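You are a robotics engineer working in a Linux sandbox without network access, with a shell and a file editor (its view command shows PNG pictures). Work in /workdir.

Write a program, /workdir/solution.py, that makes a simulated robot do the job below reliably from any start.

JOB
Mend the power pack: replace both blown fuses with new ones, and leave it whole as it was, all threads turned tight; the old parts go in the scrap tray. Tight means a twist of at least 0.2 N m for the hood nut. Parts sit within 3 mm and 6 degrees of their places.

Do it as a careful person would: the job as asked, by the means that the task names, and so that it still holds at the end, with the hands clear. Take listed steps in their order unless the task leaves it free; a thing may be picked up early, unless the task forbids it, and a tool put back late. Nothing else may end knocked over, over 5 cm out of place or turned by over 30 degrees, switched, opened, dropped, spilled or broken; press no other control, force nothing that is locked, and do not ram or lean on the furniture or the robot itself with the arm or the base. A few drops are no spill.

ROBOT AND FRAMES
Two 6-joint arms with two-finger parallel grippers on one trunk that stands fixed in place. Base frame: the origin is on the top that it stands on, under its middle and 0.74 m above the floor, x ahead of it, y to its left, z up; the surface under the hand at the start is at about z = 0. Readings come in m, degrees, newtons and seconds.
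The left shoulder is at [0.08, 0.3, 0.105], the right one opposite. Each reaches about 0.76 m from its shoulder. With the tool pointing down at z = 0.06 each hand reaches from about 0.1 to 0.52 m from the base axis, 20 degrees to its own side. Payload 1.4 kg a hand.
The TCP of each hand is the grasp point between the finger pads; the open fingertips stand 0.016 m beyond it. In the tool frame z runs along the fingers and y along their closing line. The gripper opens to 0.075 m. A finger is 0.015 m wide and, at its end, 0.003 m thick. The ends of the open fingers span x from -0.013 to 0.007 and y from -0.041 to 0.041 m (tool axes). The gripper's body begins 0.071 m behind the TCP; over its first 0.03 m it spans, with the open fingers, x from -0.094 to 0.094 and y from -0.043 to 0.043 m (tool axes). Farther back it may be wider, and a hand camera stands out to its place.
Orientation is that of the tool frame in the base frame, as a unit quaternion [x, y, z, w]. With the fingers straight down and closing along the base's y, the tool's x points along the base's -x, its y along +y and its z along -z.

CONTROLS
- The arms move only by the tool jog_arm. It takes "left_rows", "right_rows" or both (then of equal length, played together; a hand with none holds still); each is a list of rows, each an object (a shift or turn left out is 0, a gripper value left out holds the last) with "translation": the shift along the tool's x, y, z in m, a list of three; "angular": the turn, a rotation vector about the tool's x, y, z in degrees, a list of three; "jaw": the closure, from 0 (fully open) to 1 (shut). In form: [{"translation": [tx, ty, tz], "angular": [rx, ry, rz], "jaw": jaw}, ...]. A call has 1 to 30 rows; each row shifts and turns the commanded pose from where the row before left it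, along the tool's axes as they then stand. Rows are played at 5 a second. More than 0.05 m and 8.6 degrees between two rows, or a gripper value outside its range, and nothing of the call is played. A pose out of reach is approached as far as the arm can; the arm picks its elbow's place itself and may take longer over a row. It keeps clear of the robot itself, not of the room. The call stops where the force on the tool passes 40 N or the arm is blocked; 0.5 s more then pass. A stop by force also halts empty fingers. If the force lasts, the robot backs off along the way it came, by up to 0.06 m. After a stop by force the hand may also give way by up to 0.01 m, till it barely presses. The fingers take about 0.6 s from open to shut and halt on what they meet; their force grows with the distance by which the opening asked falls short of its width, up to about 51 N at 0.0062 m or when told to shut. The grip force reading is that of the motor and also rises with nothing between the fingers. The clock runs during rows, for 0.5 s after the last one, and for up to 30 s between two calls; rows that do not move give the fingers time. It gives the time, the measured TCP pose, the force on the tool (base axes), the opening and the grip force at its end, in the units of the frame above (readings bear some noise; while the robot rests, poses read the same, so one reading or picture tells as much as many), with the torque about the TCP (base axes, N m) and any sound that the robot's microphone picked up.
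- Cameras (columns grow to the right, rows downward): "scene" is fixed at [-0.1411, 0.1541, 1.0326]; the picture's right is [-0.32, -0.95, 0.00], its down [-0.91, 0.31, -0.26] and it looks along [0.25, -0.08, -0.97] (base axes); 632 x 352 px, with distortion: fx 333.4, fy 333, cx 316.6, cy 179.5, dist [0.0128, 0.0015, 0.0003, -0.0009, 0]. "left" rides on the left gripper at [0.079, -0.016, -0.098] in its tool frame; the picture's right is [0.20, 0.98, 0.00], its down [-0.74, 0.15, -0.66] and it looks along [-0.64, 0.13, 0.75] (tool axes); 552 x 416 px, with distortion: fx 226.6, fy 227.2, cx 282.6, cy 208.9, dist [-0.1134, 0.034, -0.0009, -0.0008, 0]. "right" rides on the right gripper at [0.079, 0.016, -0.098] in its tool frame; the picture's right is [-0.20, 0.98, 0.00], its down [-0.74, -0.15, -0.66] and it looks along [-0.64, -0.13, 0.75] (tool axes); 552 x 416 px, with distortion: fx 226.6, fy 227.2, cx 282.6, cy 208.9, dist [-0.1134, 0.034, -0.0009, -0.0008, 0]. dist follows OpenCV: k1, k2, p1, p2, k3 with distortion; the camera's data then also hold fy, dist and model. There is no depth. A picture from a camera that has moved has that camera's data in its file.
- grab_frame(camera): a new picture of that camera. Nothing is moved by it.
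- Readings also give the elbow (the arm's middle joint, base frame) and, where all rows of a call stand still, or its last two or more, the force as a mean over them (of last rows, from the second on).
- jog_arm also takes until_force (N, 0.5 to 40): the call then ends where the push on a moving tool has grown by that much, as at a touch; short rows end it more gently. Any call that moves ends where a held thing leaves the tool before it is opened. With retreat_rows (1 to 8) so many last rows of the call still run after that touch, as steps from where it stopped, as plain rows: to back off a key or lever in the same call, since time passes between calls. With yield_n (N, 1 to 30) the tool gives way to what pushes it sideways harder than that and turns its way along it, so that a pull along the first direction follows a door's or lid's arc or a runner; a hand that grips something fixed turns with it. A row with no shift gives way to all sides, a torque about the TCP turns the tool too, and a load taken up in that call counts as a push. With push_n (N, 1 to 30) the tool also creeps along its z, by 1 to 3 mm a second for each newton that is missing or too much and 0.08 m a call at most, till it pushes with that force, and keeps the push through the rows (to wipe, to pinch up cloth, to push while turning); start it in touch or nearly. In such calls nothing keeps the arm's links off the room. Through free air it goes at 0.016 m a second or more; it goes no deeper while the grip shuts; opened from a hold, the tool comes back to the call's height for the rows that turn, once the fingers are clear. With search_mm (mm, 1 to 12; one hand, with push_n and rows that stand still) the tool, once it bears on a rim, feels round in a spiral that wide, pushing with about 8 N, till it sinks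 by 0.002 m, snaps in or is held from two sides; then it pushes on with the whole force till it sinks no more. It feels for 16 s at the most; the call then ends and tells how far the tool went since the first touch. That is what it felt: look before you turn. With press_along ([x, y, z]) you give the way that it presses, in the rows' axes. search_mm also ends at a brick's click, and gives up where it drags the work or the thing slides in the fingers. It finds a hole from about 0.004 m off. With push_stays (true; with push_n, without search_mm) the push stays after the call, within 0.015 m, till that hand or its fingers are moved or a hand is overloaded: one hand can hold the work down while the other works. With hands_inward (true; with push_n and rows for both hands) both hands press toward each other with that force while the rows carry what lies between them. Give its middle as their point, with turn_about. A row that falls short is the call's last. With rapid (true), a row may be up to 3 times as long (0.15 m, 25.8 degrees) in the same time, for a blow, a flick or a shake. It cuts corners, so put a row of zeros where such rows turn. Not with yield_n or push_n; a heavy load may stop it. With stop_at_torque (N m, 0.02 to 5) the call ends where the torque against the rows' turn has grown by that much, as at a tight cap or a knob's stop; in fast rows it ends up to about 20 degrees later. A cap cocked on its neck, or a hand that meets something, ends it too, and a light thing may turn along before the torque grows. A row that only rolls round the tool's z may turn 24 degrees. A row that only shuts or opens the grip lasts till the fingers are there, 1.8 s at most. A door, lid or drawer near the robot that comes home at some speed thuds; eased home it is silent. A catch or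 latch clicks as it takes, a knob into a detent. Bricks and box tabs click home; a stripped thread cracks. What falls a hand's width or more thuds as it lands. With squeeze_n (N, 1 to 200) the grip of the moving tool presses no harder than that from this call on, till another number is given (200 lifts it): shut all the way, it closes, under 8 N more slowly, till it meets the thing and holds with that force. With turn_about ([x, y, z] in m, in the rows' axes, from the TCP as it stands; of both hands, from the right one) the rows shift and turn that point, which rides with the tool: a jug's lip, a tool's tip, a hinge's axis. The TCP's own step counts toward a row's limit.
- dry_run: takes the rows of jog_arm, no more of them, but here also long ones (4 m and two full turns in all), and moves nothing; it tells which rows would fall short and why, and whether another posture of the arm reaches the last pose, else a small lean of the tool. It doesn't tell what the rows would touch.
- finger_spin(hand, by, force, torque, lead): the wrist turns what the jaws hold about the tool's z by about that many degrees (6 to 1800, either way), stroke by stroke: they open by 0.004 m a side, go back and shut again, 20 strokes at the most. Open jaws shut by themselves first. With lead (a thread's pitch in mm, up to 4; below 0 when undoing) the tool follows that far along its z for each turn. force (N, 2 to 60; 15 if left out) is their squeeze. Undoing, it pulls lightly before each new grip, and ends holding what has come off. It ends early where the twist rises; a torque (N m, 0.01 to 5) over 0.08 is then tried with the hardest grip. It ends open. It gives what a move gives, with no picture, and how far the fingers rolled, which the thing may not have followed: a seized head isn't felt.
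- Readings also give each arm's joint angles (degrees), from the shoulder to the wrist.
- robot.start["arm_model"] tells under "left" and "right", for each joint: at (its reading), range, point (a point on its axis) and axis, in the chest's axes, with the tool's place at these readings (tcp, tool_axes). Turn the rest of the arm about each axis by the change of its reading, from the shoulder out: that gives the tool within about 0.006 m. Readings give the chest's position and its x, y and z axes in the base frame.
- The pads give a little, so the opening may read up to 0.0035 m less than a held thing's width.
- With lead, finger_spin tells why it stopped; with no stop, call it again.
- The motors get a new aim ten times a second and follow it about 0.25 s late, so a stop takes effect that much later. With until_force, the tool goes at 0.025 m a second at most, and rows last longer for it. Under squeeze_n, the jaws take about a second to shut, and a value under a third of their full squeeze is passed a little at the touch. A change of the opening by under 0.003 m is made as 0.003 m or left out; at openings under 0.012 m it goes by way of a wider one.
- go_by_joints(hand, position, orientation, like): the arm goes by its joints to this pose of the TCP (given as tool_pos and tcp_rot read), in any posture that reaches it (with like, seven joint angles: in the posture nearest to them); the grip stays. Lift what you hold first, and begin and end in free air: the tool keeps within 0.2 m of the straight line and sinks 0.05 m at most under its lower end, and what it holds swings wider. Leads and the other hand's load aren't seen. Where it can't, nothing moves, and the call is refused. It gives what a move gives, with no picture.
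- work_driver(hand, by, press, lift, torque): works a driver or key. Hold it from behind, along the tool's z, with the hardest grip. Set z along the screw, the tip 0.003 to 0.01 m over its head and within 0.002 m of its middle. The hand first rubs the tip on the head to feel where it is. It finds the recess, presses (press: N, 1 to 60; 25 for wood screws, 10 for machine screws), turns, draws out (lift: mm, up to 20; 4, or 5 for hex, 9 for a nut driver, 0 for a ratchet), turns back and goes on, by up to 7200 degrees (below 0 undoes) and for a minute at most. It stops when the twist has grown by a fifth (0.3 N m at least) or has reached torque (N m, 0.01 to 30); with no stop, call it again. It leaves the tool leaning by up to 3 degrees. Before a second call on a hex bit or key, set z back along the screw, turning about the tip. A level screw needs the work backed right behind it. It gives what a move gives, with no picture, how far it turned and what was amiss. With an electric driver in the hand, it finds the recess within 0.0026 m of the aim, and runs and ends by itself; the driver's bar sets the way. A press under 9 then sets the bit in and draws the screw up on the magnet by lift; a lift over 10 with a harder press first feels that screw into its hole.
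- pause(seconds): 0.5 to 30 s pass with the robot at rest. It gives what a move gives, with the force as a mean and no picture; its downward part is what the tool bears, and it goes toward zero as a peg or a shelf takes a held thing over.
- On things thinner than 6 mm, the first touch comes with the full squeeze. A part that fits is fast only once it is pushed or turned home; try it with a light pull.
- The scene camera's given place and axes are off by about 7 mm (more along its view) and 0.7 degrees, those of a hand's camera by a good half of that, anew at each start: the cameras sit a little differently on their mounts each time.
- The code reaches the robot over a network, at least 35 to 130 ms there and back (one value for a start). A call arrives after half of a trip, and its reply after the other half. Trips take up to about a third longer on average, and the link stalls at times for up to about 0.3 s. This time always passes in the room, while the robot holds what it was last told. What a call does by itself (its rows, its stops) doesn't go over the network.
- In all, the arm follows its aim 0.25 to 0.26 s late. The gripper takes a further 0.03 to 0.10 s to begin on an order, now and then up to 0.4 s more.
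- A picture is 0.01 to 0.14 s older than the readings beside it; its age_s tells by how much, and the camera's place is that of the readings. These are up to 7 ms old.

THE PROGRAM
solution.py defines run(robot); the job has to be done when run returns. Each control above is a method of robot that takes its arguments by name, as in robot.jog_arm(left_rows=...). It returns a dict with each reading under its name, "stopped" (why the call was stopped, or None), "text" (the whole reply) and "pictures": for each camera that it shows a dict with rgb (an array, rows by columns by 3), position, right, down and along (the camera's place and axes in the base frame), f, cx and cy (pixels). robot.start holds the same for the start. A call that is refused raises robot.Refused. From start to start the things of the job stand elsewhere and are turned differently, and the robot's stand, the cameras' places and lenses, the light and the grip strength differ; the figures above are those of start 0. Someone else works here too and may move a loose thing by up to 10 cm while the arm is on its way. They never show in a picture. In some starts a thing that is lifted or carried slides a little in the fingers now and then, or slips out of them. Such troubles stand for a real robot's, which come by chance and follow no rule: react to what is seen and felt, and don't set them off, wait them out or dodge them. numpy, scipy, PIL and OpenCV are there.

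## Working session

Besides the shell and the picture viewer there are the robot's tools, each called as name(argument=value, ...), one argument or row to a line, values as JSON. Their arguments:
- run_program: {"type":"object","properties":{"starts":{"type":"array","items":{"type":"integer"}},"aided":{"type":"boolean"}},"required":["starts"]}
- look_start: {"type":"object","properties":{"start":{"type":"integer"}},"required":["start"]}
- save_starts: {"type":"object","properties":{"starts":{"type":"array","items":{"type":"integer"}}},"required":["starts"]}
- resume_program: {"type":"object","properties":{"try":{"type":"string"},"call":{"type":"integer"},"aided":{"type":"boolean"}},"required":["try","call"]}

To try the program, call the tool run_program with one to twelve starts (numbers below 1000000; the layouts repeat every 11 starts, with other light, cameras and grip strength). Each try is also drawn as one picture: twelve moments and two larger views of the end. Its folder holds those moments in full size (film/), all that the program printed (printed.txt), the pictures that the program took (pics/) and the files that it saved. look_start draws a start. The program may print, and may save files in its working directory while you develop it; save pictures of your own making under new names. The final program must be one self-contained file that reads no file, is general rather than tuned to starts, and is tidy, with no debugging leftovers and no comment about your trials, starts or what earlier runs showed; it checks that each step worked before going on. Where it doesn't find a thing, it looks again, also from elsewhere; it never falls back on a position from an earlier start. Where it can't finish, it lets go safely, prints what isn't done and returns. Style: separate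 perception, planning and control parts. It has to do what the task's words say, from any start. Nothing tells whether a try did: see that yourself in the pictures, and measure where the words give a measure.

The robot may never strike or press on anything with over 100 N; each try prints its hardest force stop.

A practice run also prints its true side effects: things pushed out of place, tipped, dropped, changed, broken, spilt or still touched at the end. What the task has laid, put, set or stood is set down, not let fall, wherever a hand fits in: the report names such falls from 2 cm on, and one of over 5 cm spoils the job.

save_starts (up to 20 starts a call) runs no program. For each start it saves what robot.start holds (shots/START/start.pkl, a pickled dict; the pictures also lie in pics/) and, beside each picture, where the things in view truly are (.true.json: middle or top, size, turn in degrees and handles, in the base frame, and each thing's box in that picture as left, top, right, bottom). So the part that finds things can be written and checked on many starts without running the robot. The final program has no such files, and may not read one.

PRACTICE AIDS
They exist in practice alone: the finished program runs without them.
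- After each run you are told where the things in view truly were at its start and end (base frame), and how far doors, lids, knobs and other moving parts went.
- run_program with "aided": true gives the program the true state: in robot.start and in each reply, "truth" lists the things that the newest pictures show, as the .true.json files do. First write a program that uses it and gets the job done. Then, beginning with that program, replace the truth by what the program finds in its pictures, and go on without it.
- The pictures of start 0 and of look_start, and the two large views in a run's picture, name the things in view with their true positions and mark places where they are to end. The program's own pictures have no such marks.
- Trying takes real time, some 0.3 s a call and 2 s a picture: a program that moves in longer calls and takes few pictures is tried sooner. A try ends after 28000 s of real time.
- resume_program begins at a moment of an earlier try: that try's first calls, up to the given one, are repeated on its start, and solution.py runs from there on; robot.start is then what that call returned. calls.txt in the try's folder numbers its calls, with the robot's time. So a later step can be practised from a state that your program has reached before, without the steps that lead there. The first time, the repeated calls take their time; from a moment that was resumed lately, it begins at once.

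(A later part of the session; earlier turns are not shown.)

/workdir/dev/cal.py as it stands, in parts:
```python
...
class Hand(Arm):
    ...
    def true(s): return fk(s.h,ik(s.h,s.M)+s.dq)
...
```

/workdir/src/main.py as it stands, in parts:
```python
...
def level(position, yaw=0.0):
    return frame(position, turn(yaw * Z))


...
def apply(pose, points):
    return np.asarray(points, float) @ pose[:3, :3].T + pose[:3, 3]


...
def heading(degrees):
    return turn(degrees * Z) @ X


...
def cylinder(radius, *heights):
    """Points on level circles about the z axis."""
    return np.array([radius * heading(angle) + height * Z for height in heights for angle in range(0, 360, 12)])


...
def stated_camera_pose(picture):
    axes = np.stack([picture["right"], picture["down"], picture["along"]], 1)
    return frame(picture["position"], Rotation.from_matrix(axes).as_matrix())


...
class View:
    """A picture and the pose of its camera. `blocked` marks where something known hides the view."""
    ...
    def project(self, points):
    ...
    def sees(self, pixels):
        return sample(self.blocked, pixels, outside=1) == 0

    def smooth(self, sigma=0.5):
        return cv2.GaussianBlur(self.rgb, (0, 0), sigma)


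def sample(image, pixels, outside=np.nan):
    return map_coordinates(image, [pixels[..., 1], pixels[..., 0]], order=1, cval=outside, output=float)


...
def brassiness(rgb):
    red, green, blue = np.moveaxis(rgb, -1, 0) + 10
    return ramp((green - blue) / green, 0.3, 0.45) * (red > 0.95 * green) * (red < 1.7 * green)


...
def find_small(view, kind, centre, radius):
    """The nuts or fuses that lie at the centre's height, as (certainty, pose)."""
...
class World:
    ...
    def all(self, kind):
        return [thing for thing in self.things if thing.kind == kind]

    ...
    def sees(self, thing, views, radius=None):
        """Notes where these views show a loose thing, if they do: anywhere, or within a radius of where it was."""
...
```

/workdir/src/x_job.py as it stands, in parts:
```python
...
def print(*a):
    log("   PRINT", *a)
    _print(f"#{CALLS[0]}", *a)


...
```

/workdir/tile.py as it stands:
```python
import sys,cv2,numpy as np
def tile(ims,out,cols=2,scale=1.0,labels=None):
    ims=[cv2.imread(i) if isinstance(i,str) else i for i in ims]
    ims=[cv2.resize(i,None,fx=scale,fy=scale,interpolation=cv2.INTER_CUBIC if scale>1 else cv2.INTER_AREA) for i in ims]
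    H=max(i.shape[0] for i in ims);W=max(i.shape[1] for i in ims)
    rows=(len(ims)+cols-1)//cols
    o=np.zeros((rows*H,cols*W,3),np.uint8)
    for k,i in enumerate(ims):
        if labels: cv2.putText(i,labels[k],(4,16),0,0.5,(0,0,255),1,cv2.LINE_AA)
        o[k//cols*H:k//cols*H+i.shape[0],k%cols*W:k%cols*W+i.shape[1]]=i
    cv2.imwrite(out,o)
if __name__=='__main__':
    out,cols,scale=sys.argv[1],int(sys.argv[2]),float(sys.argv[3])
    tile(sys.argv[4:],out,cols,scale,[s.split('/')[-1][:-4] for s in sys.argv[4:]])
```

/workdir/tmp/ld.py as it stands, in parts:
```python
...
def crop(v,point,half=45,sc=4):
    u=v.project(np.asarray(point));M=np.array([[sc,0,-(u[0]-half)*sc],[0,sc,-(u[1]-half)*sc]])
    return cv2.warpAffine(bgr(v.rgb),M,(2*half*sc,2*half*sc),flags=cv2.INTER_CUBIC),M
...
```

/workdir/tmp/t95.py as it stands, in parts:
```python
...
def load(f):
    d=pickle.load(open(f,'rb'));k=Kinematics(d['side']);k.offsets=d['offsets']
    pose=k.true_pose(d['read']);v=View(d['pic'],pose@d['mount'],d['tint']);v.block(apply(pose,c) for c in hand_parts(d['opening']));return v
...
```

View /workdir/tmp/a.png

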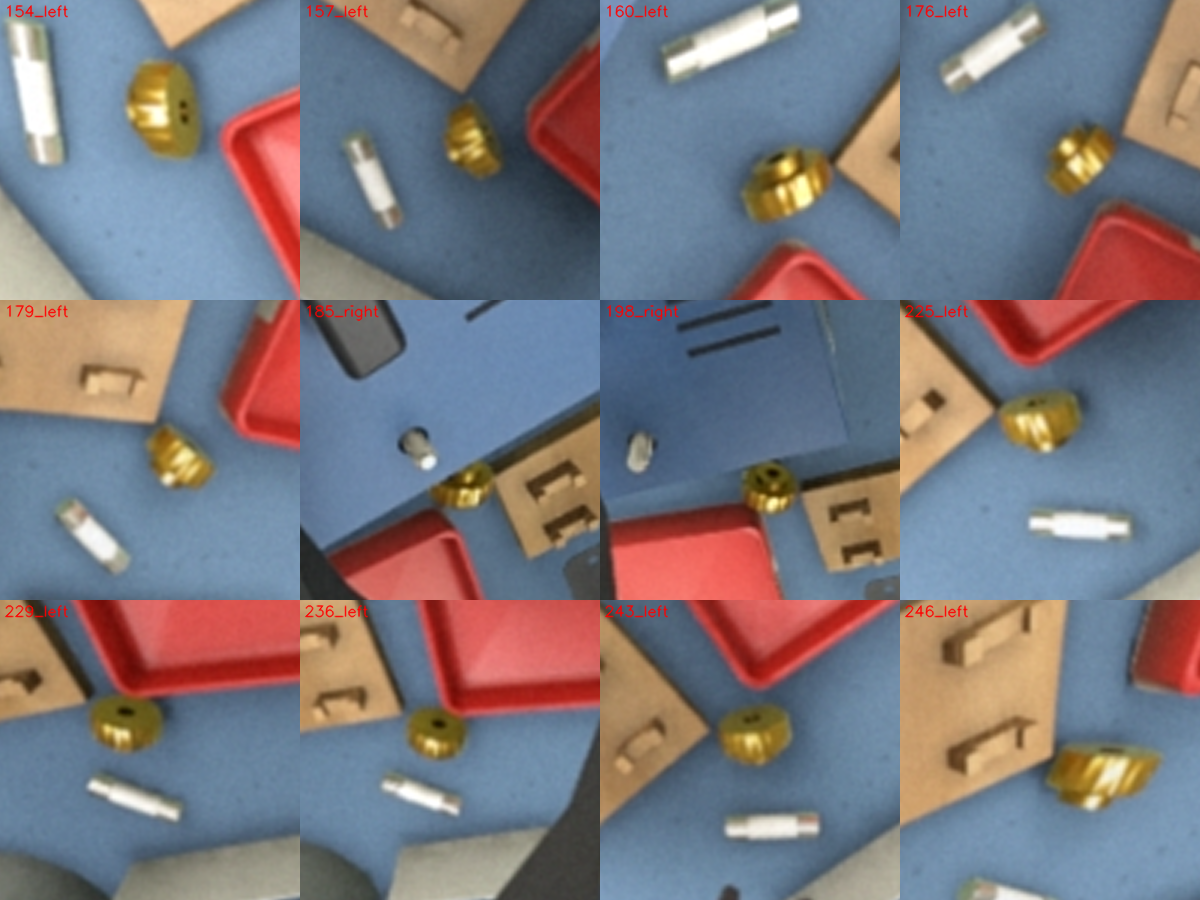

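```bash
cd /workdir/runs && grep -l "slipped out" */log.txt | while read f; do grep -H "left the tool" $f | cut -c1-230; grep -h "slipped out" $f | cut -c1-150; done | head -90; ls -d 04[3-9]_* | wc -l
```

```text
045_start27/log.txt:#111 l go<try_to_go<set_down 18 (255.3 126.1 149.9 y23 t0.5) lag 60.7 216.8 -81.4 / -23.2 Fz 1.4 Tz 0.01 w0.0 g0 stopped in row 8 (left hand): the held thing left the tool; the commanded pose is now the measure
   PRINT Trying to take the first nut off: the nut slipped out of the fingers.
045_start28/log.txt:#183 r go<try_to_go<set_down 23 (134.6 -135.3 145.9 y-175 t3.6) lag 132.9 -81.7 -77.3 / -154.5 Fz -0.9 Tz 0.02 w0.0 g0 stopped in row 1 (right hand): the held thing left the tool; the commanded pose is now the 
045_start28/log.txt:#288 r press<press<move 9 (137.9 -64.2 172.4 y88 t12.2) lag -1.1 -0.8 0.8 / 0.1 Fz 0.4 Tz -0.02 w0.0 g40 stopped in row 9 (right hand): the held thing left the tool; the commanded pose is now the measured one 
   PRINT Trying to take the second nut off: the nut slipped out of the fingers.
   PRINT Trying to take the hood off: the hood slipped out of the fingers.
045_start32/log.txt:#112 l press<press<move 2 (139.4 17.5 141.9 y40 t0.6) lag -0.6 -1.4 0.8 / 0.4 Fz 1.4 Tz 0.02 w0.9 g0 stopped in row 2 (left hand): the held thing left the tool; the commanded pose is now the measured one thud
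   PRINT Trying to take the first nut off: the nut slipped out of the fingers.
049_start62/log.txt:#389 r press<press<move 5 (215.9 -345.4 102.9 y-91 t16.0) lag -0.1 -1.3 2.0 / 0.0 Fz -2.9 Tz 0.05 w0.0 g43 stopped in row 5 (right hand): the held thing left the tool; the commanded pose is now the measured one
049_start62/log.txt:#509 l press<press<move 4 (323.4 298.4 50.4 y-0 t0.5) lag -1.4 0.9 2.1 / 0.2 Fz -1.7 Tz 0.01 w9.5 g0 stopped in row 4 (left hand): the held thing left the tool; the commanded pose is now the measured one 
   PRINT Trying to put the hood back: the hood slipped out of the fingers.
   PRINT Trying to screw the first nut tight: the nut slipped out of the fingers.
42
```

```bash
cd /workdir/runs && for r in 045_start27 045_start28 045_start32 049_start62; do echo "== $r"; grep -n -B4 -A14 "nut slipped" $r/log.txt | grep -v "look \|dry:" | cut -c1-200 | head -16;  grep -A200 "nut slipped" $r/log.txt | grep -m1 TRUTH | cut -c1-400; done
```

```text
== 045_start27
117-#107 l swing<stroke<undo 13 (144.8 15.4 114.5 y41 t0.4) lag -1.9 -0.4 1.3 / -0.1 Fz 1.0 Tz 0.03 w24.6 g28  
118-#108 l press<press<comes_up 3 (145.0 16.2 124.5 y41 t0.6) lag -0.3 -0.7 1.1 / 0.1 Fz -1.1 Tz 0.0 w24.6 g28  
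119-#109 l press<press<move 2 (145.0 17.0 142.3 y41 t0.7) lag -0.1 -0.9 2.2 / -0.0 Fz -1.7 Tz 0.0 w24.6 g27  
120-#111 l go<try_to_go<set_down 18 (255.3 126.1 149.9 y23 t0.5) lag 60.7 216.8 -81.4 / -23.2 Fz 1.4 Tz 0.01 w0.0 g0 stopped in row 8 (left hand): the held thing left the tool; the commanded pose is n
121:   PRINT Trying to take the first nut off: the nut slipped out of the fingers.
122-#112 l release<get_clear<attempt 1 (255.5 126.3 149.9 y23 t0.6) lag -0.2 -0.2 0.0 / -0.0 Fz -0.1 Tz 0.01 w12.0 g0  
123-#113 l press<press<move 2 (255.0 126.5 159.7 y23 t0.5) lag 0.5 -0.1 0.3 / 0.0 Fz -0.3 Tz -0.01 w12.0 g0  
124-#114 r stop_pressing<get_clear<attempt 1 (274.8 -351.4 159.2 y-12 t5.4) lag -0.3 -0.1 -0.3 / -0.2 Fz 1.4 Tz 0.01 w75.0 g0  
125-#116 l go<try_to_go<search 8 (294.9 129.9 160.1 y-36 t0.1) lag -0.3 -0.4 -0.1 / -0.2 Fz 1.3 Tz 0.08 w12.0 g0  
127-   sees nut True table (234.8 -73.0 7.0 | yaw -156.8 tilt 0.0)
128-#119 l go<try_to_go<approach 10 (250.7 -70.9 65.4 y2 t18.8) lag -0.2 -1.3 -1.8 / 0.1 Fz -0.3 Tz 0.02 w42.0 g0  
129-   approach -> ('left', Grasp(width=0.026, gap=0.008, yaw=160, lean=-20, roll=0.0)) 0.27s
131-   sees nut True table (233.2 -84.4 7.0 | yaw -156.8 tilt 0.0)
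132-#121 l press<press<move 5 (262.4 -66.6 99.6 y0 t18.2) lag 0.7 -1.0 3.7 / -0.1 Fz -1.3 Tz 0.03 w42.0 g0  
133-#123 l go<try_to_go<approach 2 (249.1 -83.6 66.9 y2 t19.0) lag -0.0 0.1 -3.3 / 0.3 Fz -1.2 Tz -0.02 w42.0 g0  
134-   approach -> ('left', Grasp(width=0.026, gap=0.008, yaw=160, lean=-20, roll=0.0)) 0.24s
   TRUTH hood[135, -60, 82]-90.0/0 newfuse[105, 92, 5]162.0/0 newfuse[-12, 201, 5]103.0/0 hoodnut[317, 324, 7]-61.0/180 hoodnut[135, -132, 97]-90.0/0 scraptray[191, 161, 11]-87.0/0 fuserest[65, 145, 11]-90.0/0 nailbrush[460, 620, 137]-10.0/0 safetygoggles[300, 660, 157]-75.0/1 chassis[135, -60, 51]-90.0/0 crossscrewdriver[620, 640, 135]-70.0/0
== 045_start28
194-#179 r swing<stroke<undo 14 (135.6 -131.4 117.9 y-174 t0.4) lag -1.3 -0.9 -2.0 / 0.2 Fz 1.4 Tz -0.03 w24.5 g30  
195-#180 r press<press<comes_up 4 (134.9 -133.5 126.5 y-174 t0.5) lag 0.7 2.1 2.5 / 0.1 Fz -0.8 Tz 0.02 w24.5 g30  
196-#181 r press<press<move 2 (133.6 -134.6 144.4 y-174 t3.4) lag 1.1 1.0 2.2 / -0.0 Fz 0.8 Tz 0.03 w19.4 g0  
197-#183 r go<try_to_go<set_down 23 (134.6 -135.3 145.9 y-175 t3.6) lag 132.9 -81.7 -77.3 / -154.5 Fz -0.9 Tz 0.02 w0.0 g0 stopped in row 1 (right hand): the held thing left the tool; the commanded po
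198:   PRINT Trying to take the second nut off: the nut slipped out of the fingers.
199-#184 l stop_pressing<get_clear<attempt 1 (254.2 351.9 162.4 y15 t4.0) lag -0.5 -0.4 -1.1 / 0.0 Fz -0.2 Tz 0.0 w36.3 g0  
200-#185 r release<get_clear<attempt 1 (134.1 -135.2 145.8 y-175 t3.5) lag 0.5 -0.1 0.1 / -0.2 Fz 0.8 Tz 0.04 w12.0 g0  
201-#186 r press<press<move 2 (134.5 -135.4 157.9 y-175 t7.2) lag -0.4 0.1 2.1 / -0.1 Fz -1.0 Tz 0.06 w12.0 g0  
202-#188 r go<try_to_go<search 16 (130.1 -125.1 159.5 y68 t0.1) lag 1.1 1.2 0.6 / -0.3 Fz -2.5 Tz 0.0 w12.0 g0  
204-   sees nut False None (135.0 -134.6 133.9 | yaw 4.8 tilt 3.6)
205-#191 r go<try_to_go<search 5 (213.1 -186.0 160.4 y36 t0.2) lag 0.7 -2.3 -0.4 / -0.5 Fz -0.7 Tz 0.0 w12.0 g0  
207-   sees nut False None (135.0 -134.6 133.9 | yaw 4.8 tilt 3.6)
208-#194 r go<try_to_go<search 9 (28.2 -111.3 162.2 y100 t0.1) lag -1.2 -1.6 -2.2 / 0.3 Fz -2.1 Tz -0.04 w12.0 g0  
210-   sees nut False None (135.0 -134.6 133.9 | yaw 4.8 tilt 3.6)
211-#197 r go<try_to_go<search 8 (205.9 -50.7 161.8 y60 t3.8) lag -1.0 1.9 -1.8 / -0.0 Fz -1.3 Tz -0.01 w12.0 g0  
   TRUTH hood[135, -60, 82]-90.0/0 newfuse[0, 200, 5]114.0/0 newfuse[100, 66, 5]141.0/0 hoodnut[276, 323, 7]-45.0/0 hoodnut[54, -178, 7]-69.0/180 scraptray[190, 155, 11]-90.0/0 safetygoggles[300, 660, 157]-75.0/1 fuserest[65, 145, 11]-90.0/0 nailbrush[460, 620, 137]-10.0/0 chassis[135, -60, 51]-90.0/0
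== 045_start32
120-#109 l grip<regrip<undo 1 (136.8 12.9 115.9 y170 t0.4) lag 0.9 1.5 -0.2 / 0.3 Fz 0.0 Tz 0.01 w24.8 g28  
121-#110 l swing<stroke<undo 13 (139.4 14.7 115.6 y40 t0.6) lag -1.7 -0.3 0.2 / 0.1 Fz 0.9 Tz -0.04 w24.8 g28  
122-#111 l press<press<comes_up 3 (139.1 16.2 122.7 y40 t0.8) lag 0.3 -1.5 3.9 / 0.1 Fz -1.9 Tz -0.04 w24.8 g28  
123-#112 l press<press<move 2 (139.4 17.5 141.9 y40 t0.6) lag -0.6 -1.4 0.8 / 0.4 Fz 1.4 Tz 0.02 w0.9 g0 stopped in row 2 (left hand): the held thing left the tool; the commanded pose is now the measu
124:   PRINT Trying to take the first nut off: the nut slipped out of the fingers.
125-#113 l release<get_clear<attempt 1 (138.7 17.4 141.5 y40 t0.6) lag 0.7 0.1 0.4 / 0.0 Fz 0.0 Tz -0.01 w13.0 g0  
126-#114 l press<press<move 3 (138.4 17.3 159.8 y40 t0.7) lag 0.3 0.1 0.2 / -0.0 Fz -0.1 Tz 0.01 w13.0 g0  
127-#115 r stop_pressing<get_clear<attempt 1 (261.9 -354.7 156.1 y-15 t1.2) lag -0.9 0.4 -0.3 / 0.1 Fz 0.2 Tz 0.0 w74.7 g0  
128-#117 l go<try_to_go<search 17 (89.1 11.8 158.8 y-84 t3.7) lag 1.2 -0.3 1.2 / -0.4 Fz -1.9 Tz 0.04 w13.0 g0  
130-   sees nut False None (139.5 17.6 129.9 | yaw -140.4 tilt 0.6)
131-#120 l go<try_to_go<search 5 (205.6 46.7 159.9 y-60 t3.9) lag -0.6 2.1 0.1 / 0.4 Fz -2.8 Tz 0.03 w13.0 g0  
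133-   sees nut False None (139.5 17.6 129.9 | yaw -140.4 tilt 0.6)
134-#123 l go<try_to_go<search 4 (133.8 123.8 160.9 y-68 t0.2) lag -2.6 0.1 -0.9 / 0.2 Fz -2.1 Tz 0.03 w13.0 g0  
136-   sees nut False None (139.5 17.6 129.9 | yaw -140.4 tilt 0.6)
137-#126 l go<withdraw<try_to_go 11 (251.0 351.8 159.9 y15 t0.3) lag 2.2 -0.1 0.1 / 0.0 Fz 1.4 Tz 0.02 w13.0 g0  
138-#128 r go<try_to_go<search 16 (208.8 -49.1 160.9 y60 t4.1) lag -3.7 0.2 -0.9 / 0.4 Fz -0.1 Tz -0.03 w74.7 g0  
   TRUTH hood[135, -60, 82]-90.0/0 newfuse[90, 81, 5]167.0/0 newfuse[-34, 80, 5]-161.0/87 hoodnut[41, 124, 7]-151.0/0 hoodnut[135, -132, 97]-90.0/0 fuserest[-11, 160, 11]-104.0/0 scraptray[193, 157, 11]-88.0/0 chassis[135, -60, 51]-90.0/0
== 049_start62
644-   best_fit nut moved [-0.4  0.  -0. ] 0.43
645-   slide_of_held -> 0.4 0.24s
646-#509 l press<press<move 4 (323.4 298.4 50.4 y-0 t0.5) lag -1.4 0.9 2.1 / 0.2 Fz -1.7 Tz 0.01 w9.5 g0 stopped in row 4 (left hand): the held thing left the tool; the commanded pose is now the measu
647:   PRINT Trying to screw the first nut tight: the nut slipped out of the fingers.
648-#510 l release<get_clear<attempt 1 (323.6 298.4 50.2 y-0 t0.5) lag -0.2 -0.1 0.2 / 0.0 Fz -0.1 Tz 0.02 w21.7 g0  
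649-#511 l press<press<move 11 (323.7 298.0 134.5 y-0 t0.3) lag -0.2 0.4 0.7 / 0.0 Fz -1.1 Tz -0.03 w21.7 g0  
650-#512 r stop_pressing<get_clear<attempt 1 (256.6 -347.6 160.9 y-15 t0.6) lag -0.5 -0.8 0.4 / -0.0 Fz -0.9 Tz 0.03 w38.8 g0  
651-#514 l go<try_to_go<search 3 (250.2 287.2 160.5 y-4 t0.3) lag -0.7 -0.5 -0.5 / -0.3 Fz 1.1 Tz -0.01 w21.7 g0  
653-   sees nut True table (320.4 300.1 7.0 | yaw 179.7 tilt 0.0)
654-#517 l go<try_to_go<approach 5 (319.4 299.7 66.9 y-0 t0.3) lag -0.0 0.4 -1.4 / 0.1 Fz -1.0 Tz 0.04 w41.4 g0  
655-   approach -> ('left', Grasp(width=0.026, gap=0.008, yaw=180, lean=0, roll=0.0, offset=0.0)) 0.34s
657-   sees nut True table (320.1 301.3 7.0 | yaw 179.7 tilt 0.0)
658-#519 l press<press<move 4 (320.1 300.3 43.0 y-0 t0.3) lag -1.0 1.1 -2.5 / 0.1 Fz 0.3 Tz 0.0 w41.4 g0  
659-#520 l settle<reach<close_in 1 (318.2 300.9 40.4 y-0 t0.2) lag 0.1 1.3 -0.8 / 0.1 Fz -0.3 Tz 0.01 w41.4 g0  
660-#521 l settle<reach<close_in 1 (318.0 301.9 39.3 y-0 t0.3) lag 1.0 0.6 0.5 / 0.1 Fz 0.2 Tz 0.01 w41.4 g0  
661-#522 l settle<reach<close_in 1 (318.9 302.4 39.8 y-0 t0.2) lag 0.9 -0.5 1.0 / 0.1 Fz -0.5 Tz 0.04 w41.4 g0  
   TRUTH hood[134, -59, 82]-90.0/0 newfuse[107, -89, 61]90.0/27 newfuse[107, -30, 61]90.0/45 hoodnut[135, 12, 97]-60.0/0 hoodnut[-10, -123, 7]134.0/0 blownfuse[191, 180, 9]-90.0/0 blownfuse[190, 132, 9]0.0/0 chassis[135, -60, 51]-90.0/0 scraptray[190, 155, 11]-90.0/0 fuserest[56, 157, 11]-88.0/0
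```

```bash
cd /workdir/runs && for r in 045_start27 045_start28 045_start32; do echo "== $r"; grep TRUTH $r/log.txt | tail -1 | cut -c1-300; cat $r/printed.txt | cut -c1-150; grep -A75 "===== 1[12]" $r/log.txt | grep -v "look \|dry:" | grep "start_thread\|tighten\|do_up ->\|=====\|PRINT" | cut -c1-170 | head -40; done
```

```text
== 045_start27
   TRUTH hood[233, -404, 36]87.0/0 orangerelay[168, -90, 67]-90.0/0 newfuse[107, -31, 63]-90.0/2 newfuse[-12, 201, 5]103.0/0 hoodnut[317, 324, 7]-61.0/180 hoodnut[241, -226, 7]-3.0/0 blownfuse[188, 181, 9]-90.0/0 blownfuse[193, 140, 9]3.0/0 chassis[135, -60, 51]-90.0/0 fuserest[65, 145, 11]-90.0/0 s
#111 Trying to take the first nut off: the nut slipped out of the fingers.
#306 Trying to fit the first new fuse: the fuse doesn't go into its clips.
#348 Trying to fit the first new fuse: the fuse doesn't go into its clips.
#387 Trying to fit the first new fuse: the fuse doesn't go into its clips.
#387 FAILED 8 fit the first new fuse
== 045_start28
   TRUTH hood[287, -334, 36]152.0/0 orangerelay[169, -90, 67]-90.0/0 newfuse[0, 200, 5]114.0/0 newfuse[107, -89, 61]90.0/2 hoodnut[276, 323, 7]-45.0/0 hoodnut[54, -178, 7]-69.0/180 blownfuse[187, 180, 9]-60.0/0 blownfuse[191, 132, 9]0.0/0 scraptray[190, 155, 11]-90.0/0 fuserest[65, 145, 11]-90.0/0 n
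#183 Trying to take the second nut off: the nut slipped out of the fingers.
#278 Trying to take the second nut off: no hand gets at the nut.
#288 Trying to take the hood off: the hood slipped out of the fingers.
#293 Trying to take the hood off: the hood sits on the pack.
#394 Trying to fit the first new fuse: the fuse has slid in the fingers.
#513 Trying to fit the second new fuse: no hand gets at the new fuse.
#565 Trying to fit the second new fuse: no hand gets at the new fuse.
#617 Trying to fit the second new fuse: no hand gets at the new fuse.
#617 FAILED 9 fit the second new fuse
== 045_start32
   TRUTH hood[135, -60, 82]-90.0/0 newfuse[90, 81, 5]167.0/0 newfuse[-34, 80, 5]-161.0/87 hoodnut[41, 124, 7]-151.0/0 hoodnut[135, -132, 97]-90.0/0 fuserest[-11, 160, 11]-104.0/0 scraptray[193, 157, 11]-88.0/0 chassis[135, -60, 51]-90.0/0
#112 Trying to take the first nut off: the nut slipped out of the fingers.
#145 Trying to take the first nut off: the nut isn't where it was seen.
#163 Trying to take the first nut off: the nut isn't where it was seen.
#163 FAILED 3 take the first nut off
```

```bash
cd /workdir && python3 - <<'EOF'
import json,glob
f=sorted(glob.glob('shots/0/pics/*.true.json'))
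print(f)
for t in json.load(open(f[-1])) if f else []:
    if 'nut' in str(t.get('name')): print(t)
EOF
ls shots | head -30; ls start0 start0/pics
```

```text
['shots/0/pics/000_left.true.json', 'shots/0/pics/000_right.true.json', 'shots/0/pics/000_scene.true.json']
0
1
10
11
12
13
14
15
16
17
18
19
2
20
21
22
23
24
25
26
27
28
29
3
30
31
32
33
34
35
start0:
pics

start0/pics:
000_left.json
000_left.png
000_right.json
000_right.png
000_scene.json
000_scene.pngTraceback (most recent call last):
  File "<stdin>", line 5, in <module>
AttributeError: 'str' object has no attribute 'get'
```

```bash
cd /workdir/tmp && cat > t97.py <<'EOF'
from ld import *
ims=[];lab=[]
for r,pts in (('045_start27',[(0.233,-0.084,0.007),(0.317,0.324,0.007)]),('045_start28',[(0.054,-0.178,0.007)]),('049_start62',[(0.320,0.300,0.007)])):
  for pt in pts:
    pt=np.array(pt);c=[]
    for f in sorted(glob.glob(f'/workdir/runs/{r}/*.pkl')):
        if int(os.path.basename(f)[:3])<112: continue
        d=pickle.load(open(f,'rb'))
        near=[t for t in d['truth'] or [] if t['name']=='hood nut' and 'centre' in t and np.linalg.norm(np.array(t['centre'])-pt)<0.01]
        if not near: continue
        v=load(f);u=v.project(pt)
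        if v.sees(u[None])[0]: c.append((np.linalg.norm(v.eye-pt),v,near[0]))
    c.sort(key=lambda e:e[0])
    for dist,v,t in c[::max(1,len(c)//4)][:4]:
        ims.append(crop(v,pt,37,4)[0]);lab.append('%s %.0f t%s'%(v.name[:5],dist*1e3,t['tilt']))
print(t)
tile(ims,'a.png',4,1,lab)
EOF
python3 t97.py
```

```text
{'name': 'hood nut', 'centre': [0.054, -0.178, 0.007], 'size': [0.026, 0.026, 0.014], 'yaw': -69.0, 'tilt': 180, 'foot_top_z': [0.0, 0.014]}
```

View /workdir/tmp/a.png

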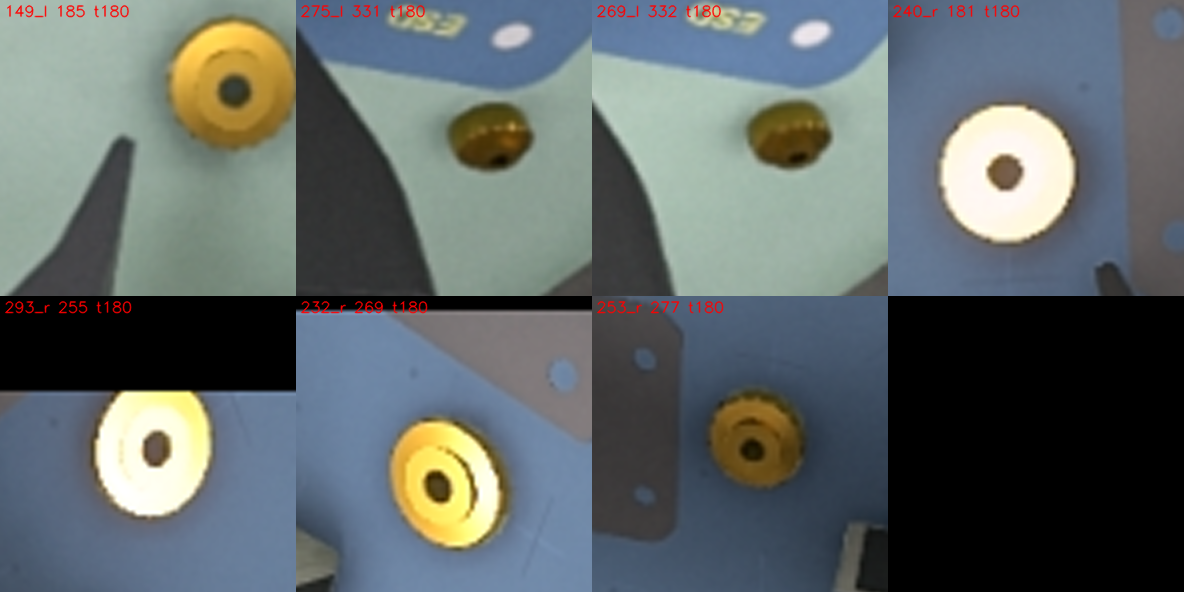

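```bash
cd /workdir/tmp && cat > t98.py <<'EOF'
from ld import *
from scipy.optimize import minimize
run,pt='050_start105',np.array((0.121,0.104,0.013))
fs=sorted(glob.glob(f'/workdir/runs/{run}/pics/*_left.png'),key=lambda f:int(os.path.basename(f).split('_')[0]))
vs=[]
for f in fs:
    n=int(os.path.basename(f).split('_')[0])
    if not 120<n<420: continue
    pic=json.load(open(f[:-3]+'json'));pic['rgb']=cv2.imread(f)[:,:,::-1].astype(float)
    v=View(pic,stated_camera_pose(pic));u=v.project(pt);v.name=str(n)
    if 40<u[0]<510 and 30<u[1]<250 and np.linalg.norm(v.eye-pt)<0.30: vs.append(v)
print(len(vs))
S=4
def render(v,pose,dims,M,shape):
    R,rc,hc=dims;m=np.zeros(shape,np.uint8)
    for part in (cylinder(R,0.007,hc-0.007),cylinder(rc,-0.007,hc-0.007)):
        px=v.project(apply(pose,part[:,::-1]))@M[:,:2].T+M[:,2]
        cv2.fillConvexPoly(m,cv2.convexHull((px*16).round().astype(np.int32)),255,cv2.LINE_AA,4)
    return m/255
data=[]
for v in vs:
    im,M=crop(v,pt,36,S);b=brassiness(im[:,:,::-1].astype(float))
    n,lab,st,cen=cv2.connectedComponentsWithStats((b>0.5).astype(np.uint8));k=1+st[1:,4].argmax()
    m=cv2.morphologyEx((lab==k).astype(np.uint8),cv2.MORPH_CLOSE,np.ones((15,15),np.uint8)).astype(float)
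    data.append((v,im,M,b,m))
def cen(m): 
    mo=cv2.moments(m);return np.array([mo['m10'],mo['m01']])/mo['m00']
def score(p,show=False):
    tot=[];ims=[]
    for v,im,M,b,m in data:
        pose=level(pt,p[0]);r=render(v,pose,p[1:]/1e3,M,m.shape);M2=M.copy();M2[:,2]+=cen(m)-cen(r);r=render(v,pose,p[1:]/1e3,M2,m.shape)
        tot.append(np.minimum(r,m).sum()/np.maximum(r,m).sum())
        if show:
            im=im.copy();cv2.drawContours(im,cv2.findContours((r>0.5).astype(np.uint8),0,1)[0],-1,(0,0,255),1);ims+=[im,np.dstack([(b*255).astype(np.uint8)]*3)]
    if show: print(np.round(tot,2));tile(ims[:16],'a.png',4,1)
    return -np.mean(tot)
y=min(range(0,360,15),key=lambda y:score(np.array([y,13,8,4.])))
p0=np.array([y,13,8,4.]);r=minimize(score,p0,method='Nelder-Mead',options=dict(initial_simplex=np.vstack([p0,p0+np.diag([8,.5,1,1])]),maxfev=150));print(r.x,r.fun);score(r.x,True)
EOF
python3 t98.py
```

```text
18
[59.0041 11.878   4.3495  5.5839] -0.8481049756860268
[0.84 0.85 0.82 0.84 0.78 0.89 0.95 0.88 0.84 0.86 0.77 0.8  0.85 0.88 0.87 0.95 0.71 0.88]
```

View /workdir/tmp/a.png

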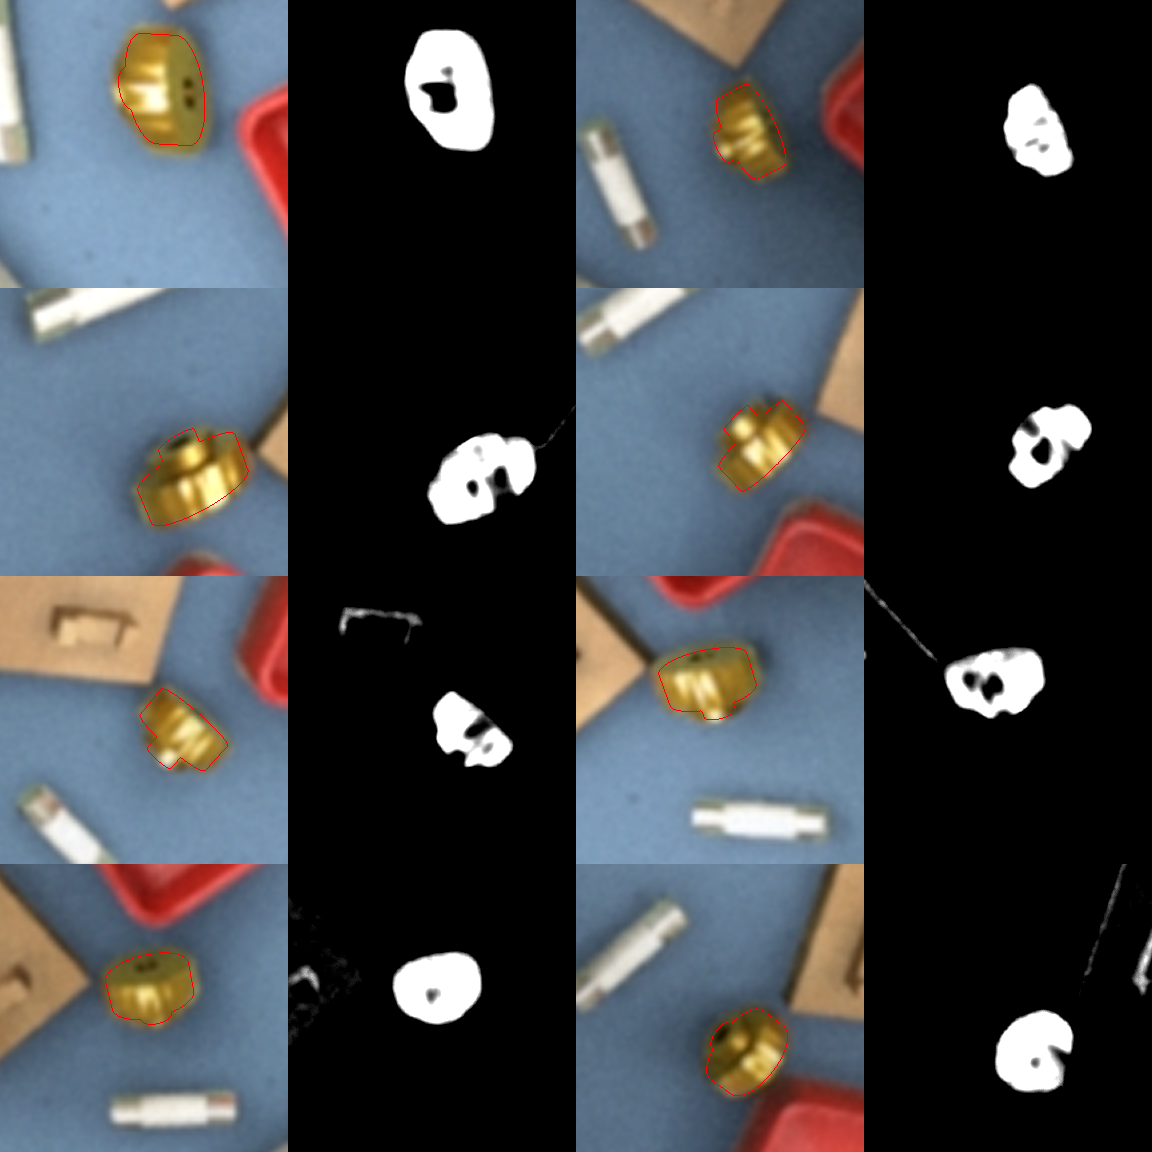

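```bash
cd /workdir/tmp && cat > mk_nutset.py <<'EOF'
from ld import *
out=[]
for f in sorted(glob.glob('/workdir/runs/04[5-9]_*/*.pkl')):
    if 'find_pack' in f: continue
    d=pickle.load(open(f,'rb'))
    ts=[t for t in d['truth'] or [] if t['name']=='hood nut' and 'centre' in t and t['centre'][2]<0.016 and d['held']!='nut']
    if not ts: continue
    v=load(f)
    for t in ts:
        pt=np.array(t['centre']);u=v.project(pt+0.014*np.array([heading(a) for a in range(0,360,45)]))
        if v.sees(u).all() and np.linalg.norm(v.eye-pt)<0.34: out.append((f,pt,t['tilt']))
pickle.dump(out,open('nutset.p','wb'));print(len(out),sum(t>170 for _,_,t in out))
EOF
python3 mk_nutset.py; cat > t99.py <<'EOF'
from ld import *
S=pickle.load(open('nutset.p','rb'))
rows=[]
for f,pt,tilt in S:
    v=load(f)
    fs=[x for x in find_small(v,'nut',np.append(pt[:2],0.007),0.02) if np.linalg.norm(x[1][:2,3]-pt[:2])<0.02]
    if not fs: rows.append((tilt,np.nan,np.linalg.norm(v.eye-pt),0,np.nan,np.nan,f));continue
    c,pose=max(fs,key=lambda x:x[0]);s=v.eye-pose[:3,3];th=np.degrees(np.arccos(s[2]/np.linalg.norm(s)))
    g=np.log(v.smooth().sum(2)+20);spot=np.vstack([cylinder(0.001,0.007),cylinder(0.002,0.007)])
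    hs=np.arange(-0.003,0.0091,0.0005)
    dark=[sample(g,v.project(apply(pose,spot+h*Z))).mean() for h in hs]
    rows.append((tilt,th,np.linalg.norm(s),c,hs[np.argmin(dark)]*1e3,dark[6]-dark[16],f))
pickle.dump(rows,open('rows.p','wb'))
for r in rows:
    if r[0]>170: print('%d th%.0f d%.2f c%.2f h%.1f dd%.2f %s'%r)
up=np.array([r[1:6] for r in rows if r[0]<10 and r[3]>0.3])
for lo,hi in((0,10),(10,20),(20,30),(30,40),(40,50),(50,90)):
    m=(up[:,0]>=lo)&(up[:,0]<hi)
    if m.any():print(lo,m.sum(),'h',np.percentile(up[m,3],[0,5,50,95,100]),'dd',np.percentile(up[m,4],[0,50,95,100]).round(2))
print('missed upright',sum(r[0]<10 and r[3]<=0.3 for r in rows))
EOF
python3 t99.py
```

```text
840 15
180 th8 d0.18 c0.50 h5.5 dd0.08 /workdir/runs/045_start27/120_l_close_in.pkl
180 th9 d0.18 c0.50 h7.0 dd0.12 /workdir/runs/045_start27/124_l_close_in.pkl
180 th14 d0.16 c0.58 h6.5 dd0.21 /workdir/runs/045_start27/128_l_close_in.pkl
180 th61 d0.34 c0.23 h-2.5 dd-0.83 /workdir/runs/045_start27/269_l_tray_unmoved.pkl
180 th61 d0.33 c0.32 h1.5 dd-0.94 /workdir/runs/045_start27/275_l_set_down.pkl
180 thnan d0.26 c0.00 hnan ddnan /workdir/runs/045_start28/195_r_search.pkl
180 th16 d0.26 c0.41 h7.0 dd0.27 /workdir/runs/045_start28/201_r_search.pkl
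180 th20 d0.27 c0.39 h5.5 dd0.45 /workdir/runs/045_start28/232_r_search.pkl
180 th24 d0.27 c0.62 h6.5 dd0.57 /workdir/runs/045_start28/236_r_search.pkl
180 thnan d0.18 c0.00 hnan ddnan /workdir/runs/045_start28/240_r_close_in.pkl
180 thnan d0.25 c0.00 hnan ddnan /workdir/runs/045_start28/244_r_search.pkl
180 th21 d0.27 c0.42 h6.0 dd0.42 /workdir/runs/045_start28/250_r_search.pkl
180 th23 d0.27 c0.62 h6.0 dd0.45 /workdir/runs/045_start28/253_r_search.pkl
180 th44 d0.27 c0.56 h5.5 dd1.32 /workdir/runs/045_start28/342_l_look_at_pack.pkl
180 th45 d0.25 c0.60 h5.0 dd1.38 /workdir/runs/045_start28/345_l_look_at_pack.pkl
0 7 h [-3.  -3.  -1.   2.4  3. ] dd [-0.08 -0.02 -0.    0.  ]
10 14 h [-2.5  -1.85  1.25  3.35  4.  ] dd [-0.27 -0.06  0.04  0.1 ]
20 164 h [-1.5  0.   1.   2.   3.5] dd [-0.97 -0.3  -0.03  0.09]
30 175 h [-0.5  0.   0.5  1.   2. ] dd [-1.81 -0.85 -0.33 -0.15]
40 205 h [-0.5  0.   0.   0.5  5.5] dd [nan nan nan nan]
50 194 h [-0.5  0.   0.   0.5  1.5] dd [-2.16 -1.05 -0.62 -0.43]
missed upright 66
```

```bash
cd /workdir/tmp && cat > t100.py <<'EOF'
from ld import *
S=pickle.load(open('nutset.p','rb'));rows=pickle.load(open('rows.p','rb'))
ims=[];lab=[]
for (f,pt,tilt),r in zip(S,rows):
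    if r[3]<=0.4 and r[2]<0.29:
        ims.append(crop(load(f),pt,30,2)[0]);lab.append('%.2f d%.2f'%(r[3],r[2]))
print(len(ims));tile(ims[:70],'a.png',10,1,lab)
EOF
python3 t100.py
```

```text
36
```

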